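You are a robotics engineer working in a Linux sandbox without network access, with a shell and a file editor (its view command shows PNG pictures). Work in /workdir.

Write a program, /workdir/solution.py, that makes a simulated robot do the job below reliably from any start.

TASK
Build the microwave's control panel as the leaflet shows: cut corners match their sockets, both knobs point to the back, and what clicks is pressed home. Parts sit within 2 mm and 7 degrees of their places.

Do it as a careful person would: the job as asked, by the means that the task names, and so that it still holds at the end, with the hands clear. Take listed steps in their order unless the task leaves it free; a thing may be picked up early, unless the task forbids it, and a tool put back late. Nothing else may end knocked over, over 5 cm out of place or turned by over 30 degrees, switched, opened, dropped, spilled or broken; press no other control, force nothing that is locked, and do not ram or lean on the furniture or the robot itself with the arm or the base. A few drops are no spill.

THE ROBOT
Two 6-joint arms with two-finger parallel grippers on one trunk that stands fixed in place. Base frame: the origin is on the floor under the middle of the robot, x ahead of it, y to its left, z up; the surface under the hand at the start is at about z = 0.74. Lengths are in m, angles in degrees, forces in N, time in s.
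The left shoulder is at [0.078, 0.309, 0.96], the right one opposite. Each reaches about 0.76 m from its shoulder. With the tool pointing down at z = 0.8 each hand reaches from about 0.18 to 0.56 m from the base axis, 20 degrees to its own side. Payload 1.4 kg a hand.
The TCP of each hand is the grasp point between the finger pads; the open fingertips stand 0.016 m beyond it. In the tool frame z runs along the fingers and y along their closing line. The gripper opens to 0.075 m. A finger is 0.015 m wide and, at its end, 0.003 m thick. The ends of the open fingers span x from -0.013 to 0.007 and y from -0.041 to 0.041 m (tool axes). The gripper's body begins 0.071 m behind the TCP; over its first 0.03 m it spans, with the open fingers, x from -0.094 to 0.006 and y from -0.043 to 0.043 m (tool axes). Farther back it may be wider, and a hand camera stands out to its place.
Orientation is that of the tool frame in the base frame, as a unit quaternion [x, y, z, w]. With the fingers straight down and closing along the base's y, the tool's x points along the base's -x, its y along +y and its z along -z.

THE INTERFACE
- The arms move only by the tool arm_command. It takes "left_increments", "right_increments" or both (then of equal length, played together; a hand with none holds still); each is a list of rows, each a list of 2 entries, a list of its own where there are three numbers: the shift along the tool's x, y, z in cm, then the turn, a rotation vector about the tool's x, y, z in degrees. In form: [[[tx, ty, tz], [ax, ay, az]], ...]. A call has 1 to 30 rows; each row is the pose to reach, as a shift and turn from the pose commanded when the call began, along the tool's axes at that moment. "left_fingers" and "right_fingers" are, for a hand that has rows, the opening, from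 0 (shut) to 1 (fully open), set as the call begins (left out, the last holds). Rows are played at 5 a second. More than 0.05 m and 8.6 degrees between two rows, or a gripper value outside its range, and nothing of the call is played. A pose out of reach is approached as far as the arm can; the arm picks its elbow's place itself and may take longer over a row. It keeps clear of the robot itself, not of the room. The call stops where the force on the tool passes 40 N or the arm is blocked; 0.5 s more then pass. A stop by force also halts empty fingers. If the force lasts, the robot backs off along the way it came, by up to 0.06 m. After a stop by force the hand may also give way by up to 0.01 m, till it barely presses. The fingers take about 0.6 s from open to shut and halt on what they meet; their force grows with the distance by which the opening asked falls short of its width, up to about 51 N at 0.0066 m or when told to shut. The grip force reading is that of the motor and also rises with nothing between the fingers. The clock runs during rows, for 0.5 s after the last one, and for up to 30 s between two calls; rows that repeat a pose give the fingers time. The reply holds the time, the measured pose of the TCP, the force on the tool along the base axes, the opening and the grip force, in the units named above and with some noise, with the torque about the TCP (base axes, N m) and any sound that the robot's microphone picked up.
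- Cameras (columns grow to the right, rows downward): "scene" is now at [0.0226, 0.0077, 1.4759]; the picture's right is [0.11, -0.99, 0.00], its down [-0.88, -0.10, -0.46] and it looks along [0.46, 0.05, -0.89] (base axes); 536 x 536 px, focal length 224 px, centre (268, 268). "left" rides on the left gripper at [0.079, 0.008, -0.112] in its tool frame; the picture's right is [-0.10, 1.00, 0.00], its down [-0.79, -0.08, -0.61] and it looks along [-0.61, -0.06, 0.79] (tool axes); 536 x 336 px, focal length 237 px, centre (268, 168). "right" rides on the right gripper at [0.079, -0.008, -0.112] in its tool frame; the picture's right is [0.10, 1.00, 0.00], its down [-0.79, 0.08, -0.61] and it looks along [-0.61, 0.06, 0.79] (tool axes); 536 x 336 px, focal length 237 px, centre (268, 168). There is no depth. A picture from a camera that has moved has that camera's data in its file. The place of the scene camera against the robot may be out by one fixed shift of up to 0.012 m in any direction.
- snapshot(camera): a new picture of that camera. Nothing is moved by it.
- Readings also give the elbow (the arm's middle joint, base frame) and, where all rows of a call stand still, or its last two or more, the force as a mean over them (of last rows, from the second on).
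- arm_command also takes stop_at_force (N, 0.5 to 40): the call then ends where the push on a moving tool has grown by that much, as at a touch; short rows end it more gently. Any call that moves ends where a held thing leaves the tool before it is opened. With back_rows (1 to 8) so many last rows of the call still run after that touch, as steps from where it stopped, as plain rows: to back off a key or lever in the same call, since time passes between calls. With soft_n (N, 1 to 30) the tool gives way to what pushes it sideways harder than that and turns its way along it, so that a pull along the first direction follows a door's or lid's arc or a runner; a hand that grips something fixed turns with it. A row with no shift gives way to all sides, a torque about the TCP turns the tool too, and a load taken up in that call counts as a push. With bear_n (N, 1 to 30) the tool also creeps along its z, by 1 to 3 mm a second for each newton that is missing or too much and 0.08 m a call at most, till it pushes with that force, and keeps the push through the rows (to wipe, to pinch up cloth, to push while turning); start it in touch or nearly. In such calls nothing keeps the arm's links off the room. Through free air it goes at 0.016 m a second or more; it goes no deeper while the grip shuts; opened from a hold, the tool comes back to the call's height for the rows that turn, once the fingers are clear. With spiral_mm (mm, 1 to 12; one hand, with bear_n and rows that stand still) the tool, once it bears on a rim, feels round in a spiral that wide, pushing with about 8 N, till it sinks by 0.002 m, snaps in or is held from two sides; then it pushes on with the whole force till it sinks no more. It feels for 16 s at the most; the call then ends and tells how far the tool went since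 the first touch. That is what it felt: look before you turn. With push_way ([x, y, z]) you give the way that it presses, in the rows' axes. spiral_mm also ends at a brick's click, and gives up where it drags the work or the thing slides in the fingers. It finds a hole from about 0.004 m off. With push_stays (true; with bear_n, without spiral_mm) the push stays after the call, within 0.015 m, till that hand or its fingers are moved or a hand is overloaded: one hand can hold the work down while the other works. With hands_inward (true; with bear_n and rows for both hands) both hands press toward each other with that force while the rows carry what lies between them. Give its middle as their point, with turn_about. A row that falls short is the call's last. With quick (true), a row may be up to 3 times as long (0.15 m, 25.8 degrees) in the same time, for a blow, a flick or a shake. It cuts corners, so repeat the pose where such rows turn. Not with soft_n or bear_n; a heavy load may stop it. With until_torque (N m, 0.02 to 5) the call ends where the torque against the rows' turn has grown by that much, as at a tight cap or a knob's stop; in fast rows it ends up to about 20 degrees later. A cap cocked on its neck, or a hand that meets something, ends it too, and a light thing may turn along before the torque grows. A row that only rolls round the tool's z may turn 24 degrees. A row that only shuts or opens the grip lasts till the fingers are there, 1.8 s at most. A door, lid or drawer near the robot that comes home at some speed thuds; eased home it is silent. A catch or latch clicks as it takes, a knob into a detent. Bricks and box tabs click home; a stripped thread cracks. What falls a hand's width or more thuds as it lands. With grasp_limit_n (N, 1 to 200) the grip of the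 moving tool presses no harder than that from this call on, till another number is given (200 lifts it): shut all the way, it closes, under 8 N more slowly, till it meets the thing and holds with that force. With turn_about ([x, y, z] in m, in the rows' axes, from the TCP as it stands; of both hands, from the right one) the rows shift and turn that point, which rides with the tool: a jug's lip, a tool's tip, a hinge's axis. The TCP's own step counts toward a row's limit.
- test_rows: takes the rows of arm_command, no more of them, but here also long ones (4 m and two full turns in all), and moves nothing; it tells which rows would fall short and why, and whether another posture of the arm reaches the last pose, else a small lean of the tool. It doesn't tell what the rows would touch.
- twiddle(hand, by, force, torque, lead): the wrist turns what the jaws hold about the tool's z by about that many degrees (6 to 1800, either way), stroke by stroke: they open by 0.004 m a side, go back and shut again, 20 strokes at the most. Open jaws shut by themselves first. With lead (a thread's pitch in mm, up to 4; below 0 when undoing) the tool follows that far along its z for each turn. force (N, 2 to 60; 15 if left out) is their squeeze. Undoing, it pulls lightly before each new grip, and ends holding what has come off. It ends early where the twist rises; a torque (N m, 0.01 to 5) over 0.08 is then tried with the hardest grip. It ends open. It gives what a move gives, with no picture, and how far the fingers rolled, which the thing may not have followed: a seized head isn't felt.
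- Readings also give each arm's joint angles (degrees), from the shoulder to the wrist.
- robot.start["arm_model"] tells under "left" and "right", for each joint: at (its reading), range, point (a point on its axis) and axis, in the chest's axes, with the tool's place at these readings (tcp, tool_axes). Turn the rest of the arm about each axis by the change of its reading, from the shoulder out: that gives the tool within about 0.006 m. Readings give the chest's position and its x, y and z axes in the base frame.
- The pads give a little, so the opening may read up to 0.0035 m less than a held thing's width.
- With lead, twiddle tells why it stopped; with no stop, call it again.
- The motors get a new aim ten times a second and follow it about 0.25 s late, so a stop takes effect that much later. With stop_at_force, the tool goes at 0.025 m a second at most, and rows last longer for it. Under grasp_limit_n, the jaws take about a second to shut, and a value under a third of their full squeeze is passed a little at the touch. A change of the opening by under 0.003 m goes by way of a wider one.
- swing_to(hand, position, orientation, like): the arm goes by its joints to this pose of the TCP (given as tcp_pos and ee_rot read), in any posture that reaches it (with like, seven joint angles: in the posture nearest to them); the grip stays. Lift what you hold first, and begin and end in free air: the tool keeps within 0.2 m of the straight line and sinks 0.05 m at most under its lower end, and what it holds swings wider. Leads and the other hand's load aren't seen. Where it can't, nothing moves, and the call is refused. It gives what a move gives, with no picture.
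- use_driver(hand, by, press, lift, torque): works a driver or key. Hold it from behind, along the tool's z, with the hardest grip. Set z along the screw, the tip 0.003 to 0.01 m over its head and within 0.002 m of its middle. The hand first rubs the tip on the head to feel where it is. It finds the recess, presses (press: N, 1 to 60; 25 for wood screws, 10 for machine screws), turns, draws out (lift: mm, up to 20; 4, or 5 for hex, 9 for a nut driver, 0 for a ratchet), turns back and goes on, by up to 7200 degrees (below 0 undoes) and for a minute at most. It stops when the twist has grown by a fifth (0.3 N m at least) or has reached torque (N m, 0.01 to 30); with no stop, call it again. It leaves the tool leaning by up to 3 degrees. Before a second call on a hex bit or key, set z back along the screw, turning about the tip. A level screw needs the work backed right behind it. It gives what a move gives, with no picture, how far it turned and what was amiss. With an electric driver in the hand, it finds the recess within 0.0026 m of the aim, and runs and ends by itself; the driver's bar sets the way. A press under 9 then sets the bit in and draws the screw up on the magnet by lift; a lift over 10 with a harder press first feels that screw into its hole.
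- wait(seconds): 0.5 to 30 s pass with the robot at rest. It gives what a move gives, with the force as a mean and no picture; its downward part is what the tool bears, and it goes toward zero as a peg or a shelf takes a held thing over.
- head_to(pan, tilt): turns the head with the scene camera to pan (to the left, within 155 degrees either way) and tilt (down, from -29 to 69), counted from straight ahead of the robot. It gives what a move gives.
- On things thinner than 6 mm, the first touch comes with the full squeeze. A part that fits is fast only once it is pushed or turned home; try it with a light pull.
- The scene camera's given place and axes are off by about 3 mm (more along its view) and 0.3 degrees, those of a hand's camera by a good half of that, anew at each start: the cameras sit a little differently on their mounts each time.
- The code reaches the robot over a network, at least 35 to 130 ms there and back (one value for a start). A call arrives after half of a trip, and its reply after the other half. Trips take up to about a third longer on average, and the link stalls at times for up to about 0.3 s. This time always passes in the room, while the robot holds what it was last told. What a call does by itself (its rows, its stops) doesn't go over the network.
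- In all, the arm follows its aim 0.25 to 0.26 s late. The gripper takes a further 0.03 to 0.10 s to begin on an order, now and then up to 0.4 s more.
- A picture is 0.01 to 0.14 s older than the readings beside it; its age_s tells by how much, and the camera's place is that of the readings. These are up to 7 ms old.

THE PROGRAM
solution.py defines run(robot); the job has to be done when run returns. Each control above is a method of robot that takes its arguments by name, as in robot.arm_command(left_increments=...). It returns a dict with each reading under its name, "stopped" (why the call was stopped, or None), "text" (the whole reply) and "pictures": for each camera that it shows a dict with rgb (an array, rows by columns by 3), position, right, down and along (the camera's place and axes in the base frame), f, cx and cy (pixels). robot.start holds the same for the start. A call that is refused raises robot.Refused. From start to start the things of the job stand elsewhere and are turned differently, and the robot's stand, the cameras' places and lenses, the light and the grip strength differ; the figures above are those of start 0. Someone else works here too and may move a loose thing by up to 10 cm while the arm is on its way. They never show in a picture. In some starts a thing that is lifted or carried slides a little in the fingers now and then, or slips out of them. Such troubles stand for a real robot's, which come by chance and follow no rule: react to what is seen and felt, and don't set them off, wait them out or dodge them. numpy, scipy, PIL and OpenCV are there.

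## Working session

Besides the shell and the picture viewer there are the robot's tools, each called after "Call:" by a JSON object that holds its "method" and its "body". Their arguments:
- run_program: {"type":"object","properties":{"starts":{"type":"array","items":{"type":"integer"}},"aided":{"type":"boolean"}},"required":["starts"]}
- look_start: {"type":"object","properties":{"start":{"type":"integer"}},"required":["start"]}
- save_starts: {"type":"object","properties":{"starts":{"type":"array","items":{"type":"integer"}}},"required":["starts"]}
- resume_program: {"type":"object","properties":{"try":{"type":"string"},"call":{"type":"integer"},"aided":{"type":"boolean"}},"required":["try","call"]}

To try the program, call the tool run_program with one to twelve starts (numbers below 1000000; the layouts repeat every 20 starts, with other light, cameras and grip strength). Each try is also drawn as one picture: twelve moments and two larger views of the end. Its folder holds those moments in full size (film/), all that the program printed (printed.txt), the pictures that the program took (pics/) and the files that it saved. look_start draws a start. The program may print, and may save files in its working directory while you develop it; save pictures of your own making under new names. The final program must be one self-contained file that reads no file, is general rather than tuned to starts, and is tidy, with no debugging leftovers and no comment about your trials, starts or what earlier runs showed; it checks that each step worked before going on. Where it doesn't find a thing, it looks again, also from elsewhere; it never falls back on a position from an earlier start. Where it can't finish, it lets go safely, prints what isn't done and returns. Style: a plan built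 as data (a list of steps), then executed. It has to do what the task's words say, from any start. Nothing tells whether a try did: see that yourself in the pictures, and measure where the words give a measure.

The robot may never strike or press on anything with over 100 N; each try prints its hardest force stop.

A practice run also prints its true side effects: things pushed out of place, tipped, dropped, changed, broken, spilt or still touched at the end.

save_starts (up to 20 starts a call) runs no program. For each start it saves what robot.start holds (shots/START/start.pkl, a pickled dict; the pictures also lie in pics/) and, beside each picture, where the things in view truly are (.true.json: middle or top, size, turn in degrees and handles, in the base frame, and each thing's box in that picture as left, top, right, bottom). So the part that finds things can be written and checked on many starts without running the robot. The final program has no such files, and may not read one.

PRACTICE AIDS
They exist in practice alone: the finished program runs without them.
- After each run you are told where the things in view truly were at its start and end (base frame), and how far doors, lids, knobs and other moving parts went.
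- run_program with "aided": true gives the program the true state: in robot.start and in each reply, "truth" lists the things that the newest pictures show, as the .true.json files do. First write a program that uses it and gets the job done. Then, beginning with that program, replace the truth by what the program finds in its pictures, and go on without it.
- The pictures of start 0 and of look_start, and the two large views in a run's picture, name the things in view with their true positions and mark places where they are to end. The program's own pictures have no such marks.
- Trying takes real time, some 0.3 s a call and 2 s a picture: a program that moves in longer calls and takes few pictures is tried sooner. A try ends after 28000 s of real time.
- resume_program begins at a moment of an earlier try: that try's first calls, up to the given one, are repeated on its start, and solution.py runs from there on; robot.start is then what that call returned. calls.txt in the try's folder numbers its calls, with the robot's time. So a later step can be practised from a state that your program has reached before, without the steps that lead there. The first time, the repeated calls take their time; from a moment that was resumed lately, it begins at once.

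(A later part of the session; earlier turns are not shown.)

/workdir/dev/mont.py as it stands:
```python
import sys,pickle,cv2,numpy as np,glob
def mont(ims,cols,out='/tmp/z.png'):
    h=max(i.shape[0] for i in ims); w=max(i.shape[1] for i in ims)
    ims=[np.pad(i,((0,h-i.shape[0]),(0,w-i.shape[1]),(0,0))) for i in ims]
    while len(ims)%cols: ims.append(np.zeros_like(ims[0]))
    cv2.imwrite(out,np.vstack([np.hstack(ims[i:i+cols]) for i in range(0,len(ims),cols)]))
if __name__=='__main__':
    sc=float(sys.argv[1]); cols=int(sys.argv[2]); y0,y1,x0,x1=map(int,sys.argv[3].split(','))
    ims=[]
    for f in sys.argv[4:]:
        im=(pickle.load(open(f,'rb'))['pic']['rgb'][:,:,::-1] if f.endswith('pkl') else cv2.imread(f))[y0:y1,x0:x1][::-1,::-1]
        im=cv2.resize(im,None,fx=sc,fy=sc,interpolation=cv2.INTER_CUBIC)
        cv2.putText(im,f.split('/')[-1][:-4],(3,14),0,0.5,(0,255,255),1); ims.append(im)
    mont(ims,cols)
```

```bash
cd /workdir; cat src/k_*.py src/l_*.py
```

```text
# ---------------------------------------------------------------- seating parts


@dataclass(eq=False)
class Step:
    """One part of the leaflet.

    x: its place along the board; foot: its foot's height over the board when home; entry: that height when it first meets its seat;
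    way: how it is brought in; press: where it is pressed till it clicks, if it does; plug: the size of what has to mate.
    """
    kind: Kind
    x: float
    foot: float
    entry: float
    way: callable
    press: tuple = None
    plug: tuple = None

    def seats(self, board):
        return board @ frame([self.x, 0, self.foot], yaw=np.arange(0, 360, self.kind.period))


def shove(pose, down=0.0, along=(0, 0), rows=2):
    """A stroke: the part goes to the pose while it is pressed down and pushed sideways."""
    return rows, pose, np.array([*along, -down], float)


class Seating:
    """A held part over its seat. Poses and forces are given in the seat's frame."""

    def __init__(self, bench, hold, step, goal):
        self.bench, self.hold, self.arm, self.step, self.goal = bench, hold, hold.arm, step, goal
        self.mouth, self.view, self.clicks = step.entry - step.foot, None, clicks(bench)

    def tool(self, pose):
        return self.view.to_arm @ self.goal @ pose @ inv(self.arm.in_hand)

    @property
    def part(self):
        """Where the part is by the arm's readings."""
        return inv(self.view.to_arm @ self.goal) @ self.arm.pose @ self.arm.in_hand

    @property
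    def miss(self):
        return gap(frame(), self.part)

    def look(self, learn=False):
        earlier, self.view = self.view, self.bench.look(self.arm, learn=learn)
        if earlier is not None and earlier.anchored and not self.view.anchored and not learn:
            self.view.to_arm, self.view.anchored = earlier.to_arm, True
        check_hold(self.bench, self.arm, self.view)
        note('  MISS', self.view.anchored, self.miss, truth_at(self.goal))  #D

    def hover(self, pose, within=1.5):
        for _ in range(3):
            self.arm.settle(self.tool(pose), within / 1.5, 2.5)
            self.look()
            if apart(self.part, pose) + abs(np.radians(gap(pose, self.part)[5])) * self.step.kind.size[0] / 5 < within:
                break

    def work(self, *strokes):
        self.arm.work([(rows, self.tool(pose), self.goal[:3, :3] @ force) for rows, pose, force in strokes], foot_of(self.hold))
        note('   felt', strokes[-1][2], self.miss)  #D

    def land(self, pose, force):
        """Comes down by position, and pushes only once it must be in touch: a push into free air would carry the soft arm aside."""
        self.work(shove(raised(pose, 1)), shove(raised(pose, -2)), shove(raised(pose, -2), force))

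    def lift_off(self):
        self.arm.relax()
        rise(self.arm, max(4, self.mouth + 6 - self.miss[2]))

    def gauge(self):
        """Corrects the part's distance from the camera, knowing that its foot rests on the seat's mouth."""
        part, eye = self.part, apply(self.part @ inv(self.arm.in_hand), self.arm.mount[:3, 3])
        sight = unit(apply(part, [0, 0, 8]) - eye)
        shift = sight * (self.mouth - part[2, 3]) / sight[2]
        note('  gauge', shift @ sight)  #D
        if np.linalg.norm(shift) < 4.5:
            self.arm.in_hand = self.arm.in_hand @ inv(part) @ frame(0.7 * shift) @ part

    def clicked(self):
        return clicks(self.bench) > self.clicks

    def is_in(self):
        miss = self.miss
        return -4 < miss[2] < 0.5 * self.mouth and np.hypot(*miss[:2]) < 3.5


def clicks(bench):
    """How many parts are clicked home, going by the sounds of those that went in and those that came out again."""
    return bench.sounds.count('snap') - bench.sounds.count('pop')


def corner_first(seating, sense, offset):
    """Dips one corner, slides it against the seat's walls and then stands the part up, so that errors of some mm don't matter."""
    step, arm, mouth = seating.step, seating.arm, seating.mouth
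    plug = np.array(step.plug or step.kind.size[:2])
    corners = unit(disc(2, corners=8)) if step.kind.round else rect(2, 2)
    dip = 3.0 if step.kind.round else np.clip(0.11 * plug.min(), 1.5, 3.0)
    terrain = terrain_of(seating.bench, margin=1.0)

    def canted(corner, back, height=0.0):
        slope = np.degrees(np.arctan(np.minimum(dip / plug, 0.22))) * corner
        return nudge([*(-sense * back * corner), mouth + height, -slope[1], slope[0], 0])

    def awkwardness(corner):
        tool = seating.tool(canted(corner, offset))
        squeeze = terrain.clearance(raised(inv(seating.view.to_arm) @ tool, 1), hand_points(arm.opening + 1.5)) < 0
        return 3 * squeeze + 6 * (arm.leeway(tool) < 1) + sense * unit(corner) @ inv(arm.in_hand)[:2, 0]

    for corner in sorted(corners, key=awkwardness)[:4]:
        note(' way', corner)  #D
        along = sense * unit(corner)
        seating.hover(canted(corner, offset, 6))
        seating.land(canted(corner, offset), 2.2)
        for push in (1.0, 1.8, 2.6):
            seating.work(shove(canted(corner, -0.6, -2), 2.2, push * along, 3))
            if seating.miss[:2] @ along > 4:
                break
        else:
            seating.work(shove(frame([0, 0, mouth - 3]), 3, 1.5 * along, 4), shove(frame(), 6, rows=4), shove(frame(), 6),
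                         shove(frame(), 2, rows=3))
        if seating.clicked():
            return True
        seating.look()
        if seating.is_in():
            return True
        if np.hypot(*seating.miss[:2]) < 6 and tilt_of(seating.part) < 4:
            seating.gauge()
        seating.lift_off()
    return False


def into_socket(seating):
    return corner_first(seating, 1, 2.6)


def over_peg(seating):
    return corner_first(seating, -1, 1.7 if seating.step.kind.round else 2.0)


def onto_clips(seating):
    """Lays the fuse into the mouths of its clips. On their far slope it shows clearly how it lies, and it rolls in from there."""
    for _ in range(6):
        eye = apply(inv(seating.arm.in_hand), seating.arm.mount[:3, 3])
        away = -np.sign(eye[0])
        rest = frame([0.8 * away, 0, seating.mouth])
        seating.hover(raised(rest, 5), 1.2)
        seating.land(rest, 1.0)
        seating.look()
        x, y, z = seating.miss[:3] - [0, 0, seating.mouth]
        beyond = unit(np.array([away * eye[2], abs(eye[0])])) @ [x, z]
        note('NOTE lay', beyond, y)  #D
        if -0.6 < beyond < 2.3 and abs(y) < 2.2 and z < 3.5:
            return True
        seating.lift_off()
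    return False


def onto_posts(seating):
    """Lowers the fascia over the shafts; once they are through, the pointed posts lead it on while it is wiggled and pressed."""
    def heights():
        return apply(seating.part, POSTS)[:, 2]

    wiggled = 0
    for aim in ((0, 0), (0, 0), (0.7, 0.7), (-0.7, -0.7), (0.7, -0.7), (-0.7, 0.7)):
        note(' way', aim)  #D
        seating.hover(frame([*aim, seating.mouth + 6.5]), 1.0)
        seating.land(frame([*aim, seating.mouth]), 1.5)
        seating.look()
        if heights().mean() < seating.mouth + 1.2:
            for force, twist in ((2.5, 0), (3.5, 0.4), (3.5, -0.4), (6, 0.4), (6, -0.4), (9, 0)):
                seating.work(shove(frame([0, 0, heights().mean() - 2], yaw=twist), force, rows=4))
                note('    ends', heights())  #D
                if heights().max() < 6.5:
                    return True
            seating.look()  #D
            wiggled += 1
        seating.lift_off()
        if wiggled == 2:
            break
    return False


def seat(bench, hold, step, goal):
    """Brings the held part into its seat and lets it go."""
    arm, seating = hold.arm, Seating(bench, hold, step, goal)
    note('SEAT', yaw_of(goal), 'pitch', np.degrees(np.arcsin(-hold.tool[2, 0])), 'heading', wrap(yaw_of(goal @ hold.tool) - 180), 'leeway', arm.leeway(goal @ hold.tool), 'tip', apply(hold.tool, PAD)[:, 2].min())  #D
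    aside = -50 if step.kind is FASCIA else 0
    travel(arm, goal @ frame([0, aside, seating.mouth + 16]) @ inv(arm.in_hand), terrain_of(bench))
    seating.look(learn=True)
    if aside:
        arm.glide(seating.tool(frame([0, 0, seating.mouth + 16])))
    if not step.way(seating):
        raise Trouble(f'the {step.kind.name} does not go in')
    for force in (13, 20) if step.press and step.kind is not FUSE else ():
        if not seating.clicked():
            seating.work(shove(frame(), force, rows=5), shove(frame(), force), shove(frame(), 2, rows=4))
    arm.held.fitted = True
    let_go(bench, hold, goal)


def hand_for(bench, tools, opening, terrain):
    """The arm that takes one of these tool poses most easily, and the index of that pose."""
    costs = np.array([strain(arm, raised(tools, 3), opening, terrain) + np.abs(gap(arm.pose, tools)[:, 3:]).sum(1) / 300
                      + (apart(arm.pose, tools) > 100) for arm in bench.arms])
    for side, i in np.column_stack(np.unravel_index(np.argsort(costs, None)[:8], costs.shape)):
        arm = bench.arms[side]
        make_way(bench, arm)
        if np.isfinite(costs[side, i]) and reachable(arm, tools[i], 20):
            return arm, i
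    raise Trouble('no hand reaches there')


def poke(bench, thing, point, forces=(10, 17, 24)):
    """Presses on a part with the shut fingertips, harder and harder till something clicks."""
    headings = (-30, 0, 30) if thing.kind is FUSE else range(-90, 91, 30)
    tools = np.array([grasp(Grip(0, heading, 0, 0), pitch) for heading in headings for pitch in PITCHES])
    tips = np.array([PAD[(PAD @ tool[2, :3]).argmin()] for tool in tools])
    tools = frame(apply(thing.pose, point) - apply(tools, tips[:, None])[:, 0]) @ tools
    arm, i = hand_for(bench, tools, 0, terrain_of(bench, margin=1.0))
    note('POKE', thing.kind.name, arm.side, 'pitch', np.degrees(np.arcsin(-tools[i][2, 0])), 'heading', wrap(yaw_of(tools[i]) - 180))  #D
    travel(arm, raised(tools[i], 22), terrain_of(bench), 0)
    tool, before = bench.look(arm, learn=False).to_arm @ tools[i], clicks(bench)
    proud = 4.7 if thing.kind is FUSE else 1.5
    arm.settle(raised(tool, proud + 5), 0.9, 2.5)
    try:
        arm.work([(3, raised(tool, proud - 3), 0 * UP), (2, raised(tool, proud - 3), -3 * UP)], tips[i])
        for force in forces:
            note('  poked', force, arm.pose[:3, 3] - tool[:3, 3])  #D
            if clicks(bench) > before or apart(arm.pose, tool) > 5:
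                break
            arm.work([(5, tool, -force * UP), (1, tool, -force * UP)], tips[i])
        arm.relax()
    except Stopped:
        pass
    rise(arm, 30)


def centre_fuse(bench, fuse):
    """Shuts the fingers round the fuse's ends and its clips together, just above the end stops, which sets it between them."""
    tools = fuse.pose @ np.array([grasp(Grip(0, heading, 32, 4.2), pitch) for heading in (0, 180) for pitch in PITCHES])
    arm, i = hand_for(bench, tools, 43, terrain_of(bench, margin=1.0))
    note('NOTE centre')  #D
    travel(arm, raised(tools[i], 22), terrain_of(bench), 43)
    tool = bench.look(arm, learn=False).to_arm @ tools[i]
    for higher in (0, 1.2, 2.4):
        arm.settle(raised(tool, higher), 1.5, 0.7)
        arm.relax()
        arm.grip(0)
        width = arm.opening
        note('NOTE width', arm.opening)  #D
        arm.grip(43)
        if width < 32.5:
            break
    rise(arm, 30)


def how_it_sits(bench, views, step, thing):
    """The pose of a part that has been let go in its seat, and the fit's support. It may lean, or lie on the seat's mouth."""
    kind, mouth = thing.kind, step.entry - step.foot
    if kind is FUSE:
        doubt, starts = spread(0.3, 2, 0.5, 3, 0.1, 1), [frame([0, y, z]) for y in (0, -3, 3) for z in (0, mouth)]
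    else:
        leans = [(angle * x, angle * y) for angle in (9, 18, 30) for x, y in ((1, 0), (0, 1), (-1, 0), (0, -1)) if kind is not FASCIA]
        doubt = spread(0.7, 0.7, 1.5, 3, 3, 2)
        starts = [frame(), frame([0, 0, mouth])] + [frame([0, 0, 6]) @ nudge([0, 0, 0, *lean, 0]) @ frame([0, 0, -6]) for lean in leans]
    found = []
    for start in starts:
        pose, known, supports = thing.pose @ start, doubt, []
        for view in views:
            pose, known, support = refine(view, view.pose, kind, pose, known, bench.around(view, thing), 2.5)
            supports += [] if np.isnan(support) else [support]
        found.append((pose, np.mean(supports or 0)))
    bonus = 0.0 if kind is FUSE else 0.1
    pose, support = max(found, key=lambda entry: entry[1] + bonus * (entry is found[0]))
    note('  AFTER', kind.name, len(views), gap(thing.pose, pose), support, found[0][1], truth_at(thing.pose))  #D
    return pose, support


# ---------------------------------------------------------------- the job

PLAN = [
    Step(FUSE, -18, 5.1, 9.8, onto_clips, press=(0, 0, 6)),
    Step(BUZZER, 50, 0, RIM, into_socket, press=(0, 0, 13)),
    Step(RELAY, -74, 0, RIM, into_socket, press=(0, 0, 16.5)),
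    Step(DISPLAY, -114, 0, RIM, into_socket, press=(0, 0, 17)),
    Step(TIMER, 14, 0, RIM, into_socket),
    Step(SELECTOR, -44, 0, RIM, into_socket),
    Step(SWITCH, 74, 0, RIM, into_socket, press=(0, 0, 15.5)),
    Step(SWITCH, 98, 0, RIM, into_socket, press=(0, 0, 15.5)),
    Step(PLUNGER, 126, 0, RIM, into_socket),
    Step(START_KEY, 98, 9, 13.4, over_peg, plug=(12, 20)),
    Step(STOP_KEY, 74, 9, 13.4, over_peg, plug=(12, 20)),
    Step(FASCIA, 0, 7.5, 18, onto_posts, press=(-15, 0, 16)),
    Step(BEZEL, -114, 20.4, 23.5, into_socket, press=(0, 0, 3.4), plug=(42.8, 18.3)),
    Step(SMALL_KNOB, -44, 24.5, 34, over_peg, plug=(6, 6)),
    Step(LARGE_KNOB, 14, 24.5, 34, over_peg, plug=(6, 6)),
]
COVER = [step.kind for step in PLAN].index(FASCIA)


def look_at(bench, spot, wanted):
    """Surveys a spot on the table from close by and from several sides, until something that is wanted shows."""
    for view in views_of(bench, level(spot), 260, (0, 45, -45)):
        bench.survey(view)
        if wanted():
            return


def find(bench, kind):
    """The likeliest loose part of that kind; if none is known, it is looked for where it was last and then everywhere."""
    def candidates():
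        return [thing for thing in bench.loose() if thing.kind is kind]

    if kind in bench.missed:
        spot = bench.missed.pop(kind)
        if not any(apart(thing.pose, spot) < 120 and thing.score > 0.6 for thing in candidates()):
            look_at(bench, spot, lambda: any(apart(thing.pose, spot) < 120 for thing in candidates()))
    if not candidates():
        look_around(bench, 10, candidates)
    if not candidates():
        raise Trouble(f'the {kind.name} is nowhere to be seen')
    return max(candidates(), key=worth)


def others_than(bench, thing):
    return placed(other for other in bench.things if other is not thing)


def first_reachable(hold, choices):
    for _, pose, is_seat in choices:
        if reachable(hold.arm, pose @ hold.tool, 25):
            return pose, is_seat
    raise Trouble('the hand can take its part nowhere')


def bring(bench, step, thing):
    """Takes a part to its seat, changing grip on the table as often as needed. Returns the arm that seated it."""
    for _ in range(5):
        routes = Routes(bench, step.kind, others_than(bench, thing), step.seats(bench.board))
        hold = pick(bench, thing, routes.picks(thing.pose))
        pose, is_seat = first_reachable(hold, routes.puts(hold, thing.pose))
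        if is_seat:
            seat(bench, hold, step, pose)
            return hold.arm
        put(bench, hold, pose)
    raise Trouble(f'the {step.kind.name} comes no nearer to its seat')


def set_down(bench, arm):
    """Puts a held part on the nearest free spot of the table."""
    kind, here = arm.held.kind, arm.pose @ arm.in_hand
    hold = Hold(arm, inv(arm.in_hand), min(kind.grips, key=lambda grip: abs(grip.width - arm.opening)))
    put(bench, hold, first_reachable(hold, Ground(bench, kind, others_than(bench, arm.held)).rests(hold, here))[0])


def recover(bench):
    """Gets the hands free and clear after trouble."""
    for arm in bench.arms:
        if arm.held is not None and arm.opening > 4:
            rise(arm, 25)
            set_down(bench, arm)
        elif arm.held is not None:
            bench.forget(arm.held, arm.pose @ arm.in_hand)
            arm.held = None
        if terrain_of(bench).clearance(arm.pose, hand_points(arm.opening)) < 15:
            arm.grip(min(arm.opening + 6, FULL_OPENING))
            rise(arm, 35)


def fitted_in(bench, step):
    return next((thing for thing in bench.things if thing.fitted and thing.kind is step.kind
                 and apart(thing.pose, step.seats(bench.board)[0]) < 5), None)


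def sits_right(step, thing, pose, support):
    miss = np.abs(gap(thing.pose, pose))
    if thing.kind is FUSE:
        return support > 0.55 and miss[0] < 2.5
    return support > 0.55 and np.hypot(*miss[:2]) < 1.8 and miss[2] < 2.6 and np.hypot(*miss[3:5]) < 5.5 and miss[5] < 6.5


def examine(bench, step, thing):
    """How far a part in its seat is off. If a look from several sides bears out that it sits wrong, it counts as loose again."""
    arm = min(bench.arms, key=lambda arm: apart(arm.pose, thing.pose))
    views = [bench.look(arm, learn=False)] if apart(arm.pose, thing.pose) < 45 else []
    pose, support = how_it_sits(bench, views, step, thing) if views else (thing.pose, 0.0)
    if not sits_right(step, thing, pose, support):
        views = list(views_of(bench, raised(thing.pose, 12), 185, (-40, 40)))
        pose, support = how_it_sits(bench, views, step, thing)
    if not sits_right(step, thing, pose, support):
        thing.fitted, thing.askew, thing.pose = False, True, pose
        if support < 0.55:
            bench.forget(thing, pose)
        raise Trouble(f'the {thing.kind.name} does not sit right')
    return gap(thing.pose, pose)


def unlatched(bench):
    """How many of the fitted parts that click are not clicked home."""
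    return sum(step.press is not None and fitted_in(bench, step) is not None for step in PLAN) - clicks(bench)


def make_fast(bench, step):
    """Checks a part that has been let go and presses it till it clicks, and after it any neighbour that was heard to come out."""
    thing = fitted_in(bench, step)
    if step.press is None:
        examine(bench, step, thing)
    for attempt in range(4 if thing.kind is FUSE else 0):
        off = abs(examine(bench, step, thing)[1])
        if off > (0.6 if unlatched(bench) > 0 else 1.1):
            centre_fuse(bench, thing)
        elif unlatched(bench) <= 0:
            break
        if unlatched(bench) > 0:
            poke(bench, thing, step.press)
    covered = fitted_in(bench, PLAN[COVER]) is not None
    for other in sorted(PLAN[COVER:] if covered else PLAN, key=lambda other: abs(other.x - step.x)):
        if unlatched(bench) > 0 and other.press is not None and fitted_in(bench, other) is not None:
            examine(bench, other, fitted_in(bench, other))
            poke(bench, fitted_in(bench, other), other.press)
    if unlatched(bench) > 0:
        note('NOTE UNLATCHED')  #D
        bench.sounds += ['snap'] * unlatched(bench)


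def review(bench, steps):
    """Goes over the parts that merely rest in their seats, as the hands may have brushed them since."""
    for step in steps:
        if step.press is None or fitted_in(bench, step) is None:
            carry_out(bench, step)


def carry_out(bench, step):
    for _ in range(7):
        try:
            if fitted_in(bench, step) is None:
                if step is PLAN[COVER]:
                    review(bench, PLAN[:COVER])
                bring(bench, step, find(bench, step.kind))
            make_fast(bench, step)
            return
        except Trouble as trouble:
            note('TROUBLE', trouble)  #D
            recover(bench)
    raise Trouble(f'the {step.kind.name} could not be fitted')
```

```bash
cd /workdir; cat dev/x_full.py dev/dbg.py build.sh dev/sm.py dev/lg.sh dev/show.py
```

```text
def run(robot):
    bench = Bench(robot)
    done = 0
    try:
        take_bearings(bench)
        look_around(bench)
        checkpoint(bench)
        for step in PLAN:
            carry_out(bench, step)
            done += 1
            checkpoint(bench)
        review(bench, PLAN[COVER:])
        for arm in bench.arms:
            park(bench, arm)
    except Exception as e:
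        import traceback
        note('CRASH', traceback.format_exc())
        print('CRASH', repr(e)[:100])
    print(done, 'done; cpu', round(time.process_time()), 'real', round(time.time() - DBG['t0']))
import pickle, time, os
np.set_printoptions(precision=2, suppress=True, linewidth=220)
DBG = dict(calls=0, views=0, truth={}, t0=time.time(), last=[])
def fmt(a):
    if isinstance(a, (float, np.floating)): return f'{a:.2f}'
    if isinstance(a, (list, tuple)): return '[' + ' '.join(fmt(x) for x in a) + ']'
    if isinstance(a, np.ndarray): return '[' + ' '.join(f'{x:.2f}' for x in a.ravel()) + ']'
    return str(a)
def note(*a):
    with open('log.txt', 'a') as f: f.write(f"c{DBG['calls']} v{DBG['views']} " + ' '.join(fmt(x) for x in a) + '\n')
def gist(reply):
    return [l for l in reply['text'].split('\n') if l and not l.startswith(('left_', 'right_', 'chest', 'head')) and 'joints allow' not in l and 'stops so far' not in l]
def trace_call(arm, reply):
    DBG['calls'] += 1
    odd = gist(reply)[1:]
    if odd: note('TEXT', odd)
def trace_truth(r):
    DBG['calls'] += 1
    DBG['last'] = r.get('truth') or []
    if 'heard' in r['text']: note('SNAPSHOT TEXT', [l for l in r['text'].split('\n') if 'heard' in l])
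    for t in DBG['last']: DBG['truth'][(t['name'], tuple(np.round(t['centre'][:2], 2)))] = t
def trace_view(bench, arm, view):
    DBG['views'] += 1
    ok, png = cv2.imencode('.png', view.rgb.astype('u1'))
    pickle.dump(dict(png=png, f=view.focus, pose=view.pose, side=arm.side, mount=arm.mount, opening=arm.opening, board=bench.board, truth=DBG['last'], anchored=view.anchored,
                     held=None if arm.held is None else (arm.held.kind.name, arm.in_hand), things=[(t.kind.name, bench.place_of(t), t.fitted) for t in bench.things]), open(f"v{DBG['views']:03d}.pkl", 'wb'))
def report(bench):
    for t in bench.things: note('THING', t.kind.name, t.pose[:3, 3], yaw_of(t.pose), t.score, t.distance)
    pickle.dump(list(DBG['truth'].values()), open('truth.pk', 'wb'))
    print(len(bench.things), 'things; missing', [k.name for k in KINDS if sum(t.kind is k for t in bench.things) < 1 + (k is SWITCH)], 'cpu', round(time.process_time()), 'real', round(time.time() - DBG['t0']))
def state_of(bench):
    arms = [{k: v for k, v in a.__dict__.items() if k not in ('robot', 'reply', 'held', 'sounds')} for a in bench.arms]
    return dict(arms=arms, board=bench.board, board_sigmas=bench.board_sigmas, covariance=bench.covariance, things=[(t.kind.name, t.pose, t.score, t.distance, t.fitted) for t in bench.things],
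                held=[None if a.held is None else bench.things.index(a.held) for a in bench.arms], calls=DBG['calls'], views=DBG['views'], extra=getattr(bench, 'extra', None))
def checkpoint(bench):
    pickle.dump(state_of(bench), open(f"ck{DBG['calls']:04d}.pk", 'wb')); note('CHECKPOINT')
def restore(bench, path):
    s = pickle.load(open(path, 'rb')); K = {k.name: k for k in KINDS}
    bench.board, bench.board_sigmas, bench.covariance = s['board'], s['board_sigmas'], s['covariance']
    bench.things = [Thing(K[n], *rest) for n, *rest in s['things']]
    for a, d, h in zip(bench.arms, s['arms'], s['held']): a.__dict__.update(d); a.held = None if h is None else bench.things[h]
    DBG['calls'], DBG['views'] = s['calls'], s['views']
    return s

def resumed(robot, path):
    bench = object.__new__(Bench); bench.robot = robot; bench.rng = np.random.default_rng(0); bench.sounds = []; bench.missed = {}
    bench.arms = [object.__new__(Arm) for _ in range(2)]
    for a in bench.arms: a.robot = robot; a.reply = robot.start; a.load = np.zeros(6); a.sounds = bench.sounds
    restore(bench, '/workdir/runs/' + path)
    for a in bench.arms: a.read(robot.start)
    return bench
def trace_move(arm, before, aims, path, moved, learn):
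    with open('moves.pk', 'ab') as f: pickle.dump(dict(side=arm.side, before=before, aims=aims, goal=path[-1], q=arm.q, joints=arm.joints, way=arm.way, moved=moved, learn=learn, call=DBG['calls'], held=arm.held is not None), f)
def truth_at(goal, r=14):
    return [(t['name'][-6:], np.array(t['centre']) * 1000, np.array(t['foot_top_z']) * 1000, t['yaw'], t['tilt']) for t in DBG['last'] if apart(frame(np.array(t['centre']) * 1000), goal) < r]
HOOK = None
#!/bin/bash
# usage: build.sh main-file   (debug build)
cd /workdir; cat src/[a-w]_*.py dev/dbg.py "$@" > solution.py; python3 -c "import solution" 
"""sm.py RUN.. : one line per pick"""
import sys,re
for run in sys.argv[1:]:
    print('==',run); out=''
    for l in open(f'/workdir/runs/{run}/log.txt'):
        m=re.match(r'c(\d+) v(\d+) +(\S+) ?(.*)',l)
        if not m: continue
        c,v,k,r=m.groups(); n=[float(x) for x in re.findall(r'-?\d+\.?\d*',r)]
        if k=='PICK':
            if out: print(out)
            out=f"c{c} v{v} {r.split(' [')[0][:10]} {'L' if ' left ' in r else 'R'}{n[3]:.1f}"
        elif k=='PUT': out+=' PUT'
        elif k=='SEAT': out+=f' SEAT(v{v} p{n[1]:.0f} h{n[2]:.0f})'
        elif k=='way': out+=' w'
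        elif k=='gauge': out+=f' g{n[0]:.1f}'
        elif k=='TEXT': out+=' <'+r.strip('[]').replace('heard: ','')[:34]+'>'
        elif k=='TROUBLE': out+=f' !c{c}v{v} {r[4:50]}!'
        elif k=='POKE': out+=' POKE'
        elif k=='NOTE': out+=' '+r[:60]
        elif k=='AFTER': out+=' A('+' '.join(f'{x:.1f}' for x in n[:7])+')'
        elif k=='CRASH': out+=' CRASH'
    print(out)
#!/bin/bash
# lg.sh RUN [extra exclusion]
grep -v "settle\|anchor \|in hand\|saw\|track\|CHECK\|recognise\|gone\| fuse 0\.${2:+\|$2}" /workdir/runs/$1/log.txt | sed 's/\.00\b//g; s/\([0-9]\.[0-9]\)[0-9]\b/\1/g' | cut -c1-190
"""show.py RUN scale crop v1 v2 ... : views with model overlays. crop = 'all' or 'tip' or y0,y1,x0,x1 ; suffix r on view = raw"""
import sys,pickle
sys.path[:0]=['/workdir','/workdir/dev']
from solution import *
from mont import mont
K={k.name:k for k in KINDS}
def load(run,n):
    d=pickle.load(open(f'/workdir/runs/{run}/v{int(n):03d}.pkl','rb'))
    rgb=cv2.imdecode(d['png'],1); hand=inv(d['mount'])
    v=View(dict(rgb=rgb,f=d['f'],cx=268,cy=168),d['pose'],[(fingers(d['opening']),hand),(palm(d['opening']),hand)])
    v.anchored=d['anchored']; v.to_arm=np.eye(4)
    return v,d
def draw(v,items,sc,crop=(0,336,0,536),label=''):
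    y0,y1,x0,x1=crop
    im=cv2.resize(np.ascontiguousarray(v.rgb[y0:y1,x0:x1,::-1].astype('u1')),None,fx=sc,fy=sc,interpolation=cv2.INTER_CUBIC)
    for shape,T,col in items:
        e=Edges(v,shape,inv(v.pose)@T,v.blockers)
        for p in (e.uv+0.5-[x0,y0])*sc: cv2.circle(im,(int(p[0]),int(p[1])),0 if sc<3 else 1,col,-1)
    im=np.ascontiguousarray(im[::-1,::-1]); cv2.putText(im,label,(3,14),0,0.5,(0,255,255),1)
    return im
if __name__=='__main__':
    run,sc,crop=sys.argv[1],float(sys.argv[2]),sys.argv[3]
    crop={'all':(0,336,0,536),'tip':(70,220,160,376),'wide':(40,260,100,436)}.get(crop) or tuple(map(int,crop.split(',')))
    ims=[]
    for n in sys.argv[4:]:
        v,d=load(run,n.rstrip('r'))
        items=[]
        if not n.endswith('r'):
            items=[(BOARD,d['board'],(255,255,0))]+[(K[k].shape,T,(255,0,255)) for k,T,f in d['things'] if not (d['held'] and d['held'][0]==k)]
            if d['held']: items.append((K[d['held'][0]].shape,v.pose@inv(d['mount'])@d['held'][1],(0,255,255)))
        ims.append(draw(v,items,sc,crop,n))
    mont(ims,max(1,min(len(ims),int(1600//ims[0].shape[1]))))
```

```bash
cd /workdir; python3 dev/sm.py 028_start1 028_start3 028_start6 | cut -c1-330 | awk '/^==/{n=0} {n++; if(n<26) print}'
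```

```text
== 028_start1
c147 v43 fuse L0.0 SEAT(v48 p16 h-90) lay 1.95 -0.00 A(1.0 0.2 0.1 5.2 -0.3 0.0 -0.1) POKE <snap> A(1.0 0.1 0.9 0.1 -0.3 0.0 -0.3)
c183 v54 buzzer L0.0 SEAT(v59 p17 h-60) w <snap>
c210 v61 relay L0.2 SEAT(v66 p30 h-1) w <snap>
c240 v68 display mo L1.0 !c243v69 display module is not where it was!
c244 v69 display mo L0.9 SEAT(v74 p37 h-89) w <snap>
c273 v76 timer L1.0 PUT
c294 v82 timer L0.0 SEAT(v87 p15 h-90) w A(1.0 0.2 0.4 0.4 1.1 0.3 0.4)
c333 v92 selector L2.5 PUT
c357 v98 selector L0.0 SEAT(v103 p16 h-90) w A(1.0 0.1 0.3 0.2 1.4 -0.1 -0.1)
c388 v107 microswitc L0.0 PUT
c409 v113 microswitc L0.0 SEAT(v118 p25 h-91) w <snap>
c439 v120 microswitc R0.0 PUT
c461 v126 microswitc R0.0 SEAT(v131 p17 h89) w <snap>
c490 v133 door plung R0.0 SEAT(v138 p15 h89) w w A(1.0 -0.4 0.1 1.2 0.6 1.4 0.7)
c537 v145 start keyc R1.1 PUT
c562 v152 start keyc R0.0 SEAT(v157 p16 h89) w A(1.0 -0.1 -0.5 0.5 -0.8 1.3 1.4)
c592 v161 stop keyca R1.2 PUT
c612 v167 stop keyca R0.0 SEAT(v172 p24 h89) w A(1.0 -0.1 -0.0 0.6 -0.4 1.5 0.8) A(2.0 0.1 0.2 0.4 0.5 0.0 -0.4) A(2.0 -0.6 0.1 1.0 0.0 0.3 -0.3) A(2.0 -0.2 -0.1 1.1 0.6 0.5 0.2) A(1.0 -0.0 0.5 0.9 1.9 3.0 -0.6) A(1.0 0.1 0.7 0.2 1.2 1.9 0.2)
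c672 v184 fascia L0.0 PUT
c693 v190 fascia L0.0 SEAT(v195 p16 h-91) w w w w w w !c775v212 fascia does not go in! PUT A(2.0 0.2 0.4 -0.1 1.3 -0.3 0.2) A(2.0 1.0 -0.3 0.5 4.2 -1.1 2.3) !c800v217 selector does not sit right! !c886v244 selector is nowhere to be seen! !c962v268 selector is nowhere to be seen! !c1038v292 selector is nowhere to be seen! !c1114v
== 028_start3
c135 v40 fuse L0.5 SEAT(v45 p37 h-90) lay 1.08 0.39 A(1.0 -0.1 -0.3 5.0 -2.8 0.0 -0.2) POKE <snap> A(1.0 -0.1 -0.4 0.2 0.3 -0.0 -0.3)
c180 v52 buzzer L1.4 SEAT(v58 p48 h-31) w <snap>
c213 v60 relay L1.0 PUT
c234 v66 relay L0.0 SEAT(v71 p23 h-1) w w <snap>
c278 v75 display mo L0.0 SEAT(v80 p16 h-91) w <snap>
c308 v82 timer L1.0 PUT
c330 v88 timer R0.0 SEAT(v93 p22 h90) w A(1.0 -0.2 0.6 0.8 1.6 3.2 -0.3)
c373 v99 selector R0.0 SEAT(v104 p18 h89) w A(1.0 -0.0 0.2 0.1 1.6 0.8 -0.9)
c405 v108 microswitc R0.0 SEAT(v113 p19 h89) w <snap>
c438 v116 microswitc R0.0 SEAT(v121 p18 h89) w <snap>
c464 v123 door plung R0.0 SEAT(v128 p15 h89) w A(1.0 -0.7 -0.1 2.7 -0.8 4.2 0.7) A(2.0 -0.7 0.0 0.9 0.0 1.0 0.1)
c504 v134 start keyc R0.0 SEAT(v139 p17 h89) w A(1.0 0.1 -0.0 0.2 -1.4 -1.2 -0.3)
c533 v143 stop keyca R0.2 SEAT(v148 p30 h89) w w g-11.6 w g-2.3 w g-1.0 !c601v159 stop keycap does not go in! PUT
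c611 v160 stop keyca R0.0 SEAT(v165 p17 h89) w A(1.0 -0.0 -0.3 0.2 0.5 1.2 -0.1) A(2.0 -0.1 0.4 -0.5 0.4 0.1 0.9) A(2.0 0.1 0.4 0.2 1.1 0.1 -1.0) A(2.0 -1.0 0.0 1.0 0.1 1.4 0.1) A(1.0 0.0 -0.6 1.4 -1.6 -2.3 0.4) A(1.0 -0.1 0.3 1.2 1.1 3.1 0.3)
c671 v177 fascia L0.2 PUT
c694 v183 fascia L0.0 slid [-0.00 -0.00 -1.00 0.00 0.00 -0.00] 0.77 SEAT(v190 p23 h-1) w w slid [0.00 0.00 2.00 0.00 -0.00 0.00] 0.45 slid [0.00 0.00 1.00 0.00 -0.00 0.00] 0.41 !c765v198 fascia has shifted in the fingers! PUT slid [0.00 -0.00 1.00 -0.00 -0.00 -0.00] 0.44 A(2.0 -0.1 -2.1 2.5 -4.3 -0.9 -0.1) !c782v201 timer does n
c785 v201 timer R0.0 SEAT(v206 p16 h89) w A(1.0 -0.1 0.3 0.1 1.0 -0.3 -0.1) A(2.0 0.1 0.3 0.3 0.8 -0.2 -0.8) A(2.0 -0.4 0.7 2.9 3.8 -3.5 -3.5) !c842v216 door plunger does not sit right! !c931v243 door plunger is nowhere to be seen! !c1007v267 door plunger is nowhere to be seen! !c1083v291 door plunger is nowhere to be seen! !c11
== 028_start6
c135 v40 fuse L0.0 !c138v41 fuse is not where it was!
c139 v41 fuse L0.0 SEAT(v46 p16 h-88) lay 1.12 -1.03 A(1.0 0.5 -1.0 5.8 -2.4 -0.0 0.2) centre width 31.20 POKE <snap> A(1.0 0.1 0.9 0.1 1.3 0.0 -0.3)
c183 v53 buzzer L0.0 SEAT(v58 p17 h2) w <snap>
c209 v60 relay L1.0 !c212v61 relay is not where it was!
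c213 v61 relay L0.9 SEAT(v66 p8 h92) w <snap>
c240 v68 display mo L0.0 SEAT(v73 p16 h-87) w <snap>
c266 v75 timer L1.4 PUT
c287 v81 timer L0.0 SEAT(v86 p23 h-88) w A(1.0 0.1 0.2 0.4 0.1 0.9 -1.8)
c319 v91 selector L0.0 SEAT(v96 p17 h-88) w A(1.0 0.3 0.4 0.9 1.1 0.1 -0.2)
c348 v100 microswitc L0.0 SEAT(v105 p25 h-88) w <snap>
c375 v107 microswitc L0.0 SEAT(v112 p24 h2) w <snap>
c415 v117 door plung R0.0 SEAT(v122 p23 h92) w A(1.0 0.1 0.2 -0.6 0.8 -3.3 0.7)
c446 v126 start keyc R0.2 SEAT(v131 p32 h92) w A(1.0 0.1 0.0 0.5 0.4 -1.5 -0.6)
c474 v135 stop keyca R0.4 SEAT(v140 p31 h92) w A(1.0 -0.1 -0.3 0.5 -1.4 0.7 0.2) A(2.0 -0.0 0.3 0.4 0.2 0.0 -0.5) A(2.0 -0.2 0.2 0.8 0.1 0.5 -1.0) A(2.0 -0.6 0.4 0.4 0.8 1.3 0.3) A(1.0 -0.1 -0.6 0.8 -1.2 -2.8 0.2) A(2.0 0.7 0.3 0.8 1.2 -0.3 -1.0)
c541 v154 fascia L0.0 SEAT(v159 p15 h2) w slid [0.00 -0.00 1.00 -0.00 -0.00 -0.00] 0.74 slid [0.00 0.00 2.00 0.00 -0.00 0.00] 0.59 slid [0.00 0.00 2.00 0.00 -0.00 0.00] 0.44 w slid [0.00 -0.00 1.00 -0.00 -0.00 -0.00] 0.44 slid [0.00 -0.00 1.00 -0.00 -0.00 0.00] 0.39 !c584v166 fascia has shifted in the fingers! PUT A(2.0 0.2 -1.0
c610 v171 selector L0.0 SEAT(v176 p16 h-88) w A(1.0 0.2 0.6 0.6 1.1 1.2 0.5) A(2.0 0.5 -0.7 5.9 4.5 -3.4 -0.9) !c653v182 door plunger does not sit right! !c739v209 door plunger is nowhere to be seen! !c815v233 door plunger is nowhere to be seen! !c891v257 door plunger is nowhere to be seen! !c968v281 door plunger is nowhere to b
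```

```bash
cd /workdir; python3 dev/sm.py 028_start5 028_start7 | cut -c1-420 | awk '/^==/{n=0} {n++; if(n<24) print}'
```

```text
== 028_start5
c135 v40 fuse L0.5 SEAT(v45 p37 h-88) lay 1.31 -0.84 A(1.0 -0.1 2.2 -0.2 5.7 -0.0 -0.4) centre width 0.50 POKE A(1.0 0.1 1.7 0.3 0.8 0.0 -0.1) centre width 31.00 POKE A(1.0 0.1 0.8 0.2 1.2 0.0 -0.2) centre width 30.70 POKE A(1.0 0.0 2.8 0.3 3.4 0.0 -0.0) centre width 30.60 POKE A(1.0 0.0 2.4 0.2 1.0 0.0 0.0) POKE UNLATCHED
c265 v62 buzzer L0.2 PUT
c285 v68 buzzer L0.2 SEAT(v73 p33 h-60) w w <snap>
c330 v79 relay L0.2 SEAT(v84 p16 h1) w <snap>
c366 v87 display mo L0.9 SEAT(v92 p8 h90) w <snap>
c398 v94 timer L0.6 SEAT(v99 p36 h-89) w g-1.1 w g1.1 w g0.5 w !c468v108 left arm does not reach there! PUT
c478 v109 timer L0.6 SEAT(v114 p37 h-89) w g-1.4 w g2.5 w g0.9 w !c544v124 left arm does not reach there! PUT
c554 v125 timer L0.5 SEAT(v130 p36 h-89) w w g0.9 w g0.8 w !c621v141 left arm does not reach there! PUT
c631 v142 timer L0.5 SEAT(v147 p36 h-89) w g-1.1 w g2.2 w g0.7 w !c697v158 left arm does not reach there! PUT
c707 v159 timer L0.8 SEAT(v164 p36 h-89) w w g0.9 w g0.2 w !c771v175 left arm does not reach there! PUT
c781 v176 timer L0.5 SEAT(v181 p37 h-88) w w w g1.1 w !c845v192 left arm does not reach there! PUT
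c855 v193 timer L0.5 SEAT(v198 p37 h-88) w w g3.3 w g-0.4 w !c919v208 left arm does not reach there! PUT CRASH
== 028_start7
c138 v41 fuse L0.5 SEAT(v47 p37 h-92) lay 0.42 -0.37 A(1.0 0.1 -0.3 5.2 0.6 -0.0 -0.1) POKE <snap> A(1.0 0.1 0.1 0.2 0.3 0.0 -0.2)
c190 v54 buzzer L0.2 SEAT(v59 p30 h-33) w <snap>
c217 v61 relay L0.2 !c220v62 relay is not where it was!
c221 v62 relay L3.6 SEAT(v67 p55 h-2) w A(1.0 -0.1 0.1 0.5 -3.5 0.2 -0.5) POKE <snap>
c269 v72 display mo L1.0 SEAT(v77 p23 h-2) w <snap> <pop> A(1.0 0.1 -0.1 -0.2 1.0 -0.0 0.5) POKE A(1.0 0.2 0.3 1.6 1.0 0.3 -0.2) POKE <snap>
c321 v83 timer L0.6 SEAT(v88 p36 h-92) w A(1.0 0.1 -0.1 0.6 0.7 0.8 -1.2)
c353 v92 selector L0.2 SEAT(v97 p30 h-92) w A(1.0 0.1 -0.1 0.5 1.0 -0.4 -0.2)
c384 v101 microswitc R0.0 SEAT(v107 p17 h-2) w <snap>
c415 v109 microswitc R0.0 SEAT(v114 p17 h-2) w <snap>
c443 v116 door plung R0.9 SEAT(v121 p-6 h88) w A(1.0 -0.1 0.5 0.0 1.4 -0.4 0.4)
c476 v125 start keyc R0.0 SEAT(v130 p17 h88) w g0.7 w A(1.0 0.2 0.1 0.7 0.6 -0.6 -0.6)
c514 v136 stop keyca R0.0 SEAT(v141 p17 h88) w g0.4 w A(1.0 0.1 -0.0 0.6 -0.2 -0.7 -0.0) A(2.0 0.4 -0.0 0.5 0.3 -0.2 -0.4) A(2.0 -0.1 0.1 0.4 1.1 0.0 -0.4) A(2.0 -0.3 -0.0 0.2 0.0 0.3 0.2) A(1.0 0.2 -0.1 1.0 0.1 -1.9 0.0) A(1.0 0.1 -0.2 0.7 -0.0 -2.2 0.6)
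c581 v155 fascia L0.5 SEAT(v160 p37 h-2) w w A(2.0 2.1 -0.3 7.6 0.6 -3.2 -0.1) !c638v168 fascia does not sit right! A(1.0 -0.1 -0.1 4.1 0.8 0.3 -0.4) A(2.0 -0.2 3.0 1.0 29.4 -1.1 -0.4) !c647v171 timer does not sit right! !c647v171 and can take the timer! !c647v171 and can take the timer! !c647v171 and can take the timer! !c647v171 and can take the timer! !c647v171 and can take the timer! !c647v171 and can take the ti
```

```bash
cd /workdir; dev/lg.sh 028_start1 | awk '/SEAT/{s=0} /^c69[0-9]|^c7[0-9][0-9]|^c80[0-9]/' | head -90
```

```text
c693 v190 PICK fascia [329.4 119.1] -120.1 left cost 0.0 width 58 opening 75 pitch 16 heading -120.1
c696 v191   inspect [331 118.3 -1.0] -119.9 0.8 [[fascia [333 126 748] [740 756] -119 0]]
c701 v193   gripped 57.4 59.5
c705 v195 SEAT -90.6 pitch 16.1 heading -90.7 leeway 32.2 tip 5.2
c708 v196   MISS True [0.6 -50.6 24.2 -0.3 0.3 -0.2] [[ timer [505 66 774] [756 791] -90 0]]
c709 v196  way [0 0]
c715 v197   MISS True [-0.5 -1.0 16.3 -0.2 0.0 0.2] [[ timer [505 66 774] [756 791] -90 0] [fascia [503 81 788] [779 797] -90 1]]
c720 v198   MISS True [-0.2 -0.5 16.3 -0.1 -0.0 -0.0] [[ timer [505 66 774] [756 791] -90 0] [fascia [504 81 788] [779 797] -90 1]]
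c721 v198    felt [0 0 -1.5] [1.0 0.3 12.6 0.2 -0.5 -0.0]
c722 v199   MISS True [1 0.3 12.6 0.3 -0.5 -0.0] [[ timer [505 66 774] [756 791] -90 0] [fascia [505 79 785] [776 795] -90 0]]
c724 v199  way [0 0]
c725 v200   MISS True [0.1 0.0 15.3 0.3 -0.2 -0.1] [[ timer [505 66 774] [756 791] -90 0] [fascia [504 79 787] [778 796] -90 1]]
c726 v200    felt [0 0 -1.5] [1.4 2.3 12.5 0.7 -0.4 -0.2]
c727 v201   MISS True [1.4 2.3 12.6 0.7 -0.4 -0.2] [[ timer [505 66 774] [756 791] -90 0] [fascia [507 79 785] [776 794] -90 0]]
c729 v201  way [0.7 0.7]
c730 v202   MISS True [0.9 0.7 14.6 0.6 -0.2 -0.1] [[ timer [505 66 774] [756 791] -90 0] [fascia [505 80 786] [777 794] -90 0]]
c731 v202    felt [0 0 -1.5] [1.9 1.7 12.8 0.6 -0.3 -0.2]
c732 v203   MISS True [1.9 1.7 12.8 0.6 -0.3 -0.2] [[ timer [505 66 774] [756 791] -90 0] [fascia [507 78 785] [776 794] -90 0]]
c734 v203  way [-0.7 -0.7]
c737 v204   MISS True [-0.1 -0.9 17.3 0.0 0.0 -0.0] [[ timer [505 66 774] [756 791] -90 0] [fascia [504 80 789] [781 797] -90 1]]
c738 v204    felt [0 0 -1.5] [-0.0 3.0 13.0 0.7 -0.5 0.1]
c739 v205   MISS True [-0.0 3.0 13.0 0.7 -0.5 0.1] [[ timer [505 66 773] [756 791] -90 0] [fascia [508 80 786] [777 795] -90 0]]
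c741 v205  way [0.7 -0.7]
c747 v206   MISS True [1.0 -2.1 16.6 -0.0 0.0 -0.0] [[ timer [505 66 774] [756 791] -90 0] [fascia [503 79 789] [780 797] -90 1]]
c753 v207   MISS True [0.5 -2.0 15.1 -0.1 0 0.0] [[ timer [505 66 774] [756 791] -90 0] [fascia [502 80 786] [778 795] -90 1]]
c759 v208   MISS True [-0.1 -1.5 16.6 -0.1 0.0 -0.1] [[ timer [505 66 774] [756 791] -90 0] [fascia [503 80 789] [780 797] -90 1]]
c760 v208    felt [0 0 -1.5] [1.9 1.6 12.7 0.6 -0.3 -0.0]
c761 v209   MISS True [1.9 1.6 12.7 0.6 -0.3 -0.0] [[ timer [505 66 774] [756 791] -90 0] [fascia [506 78 785] [776 794] -90 0]]
c763 v209  way [-0.7 0.7]
c769 v210   MISS True [-0.0 1.8 18.5 0.1 -0.1 0.2] [[ timer [505 66 774] [756 791] -90 0] [fascia [506 80 790] [781 798] -90 1]]
c771 v211   MISS True [-0.8 0.5 16.2 -0.0 0.0 0.2] [[ timer [505 66 774] [756 791] -90 0] [fascia [505 81 788] [779 797] -90 1]]
c772 v211    felt [0 0 -1.5] [-0.3 3.0 13.0 0.4 -0.4 0.0]
c773 v212   MISS True [-0.3 3.0 13.0 0.4 -0.4 0.0] [[ timer [505 66 773] [756 791] -90 0] [fascia [507 80 785] [776 794] -90 0]]
c775 v212 TROUBLE the fascia does not go in
c777 v212 PUT [410 120] -90
c781 v213   down [1.1 0.4 -0.3 0 -0.1 0.2]
c792 v215   AFTER timer 2 [0.1 0.3 -0.1 1.3 -0.2 0.1] 0.8 0.8 [[ timer [505 66 774] [756 791] -90 0]]
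c800 v217   AFTER selector 2 [1 -0.3 0.4 4.2 -1.0 2.2] 0.3 0.3 []
c800 v217 TROUBLE the selector does not sit right
```

```bash
cd /workdir; python3 dev/show.py 028_start1 1.4 all 196r 197r 198r 199r 200r 201r; echo
```

```text
(no output)
```

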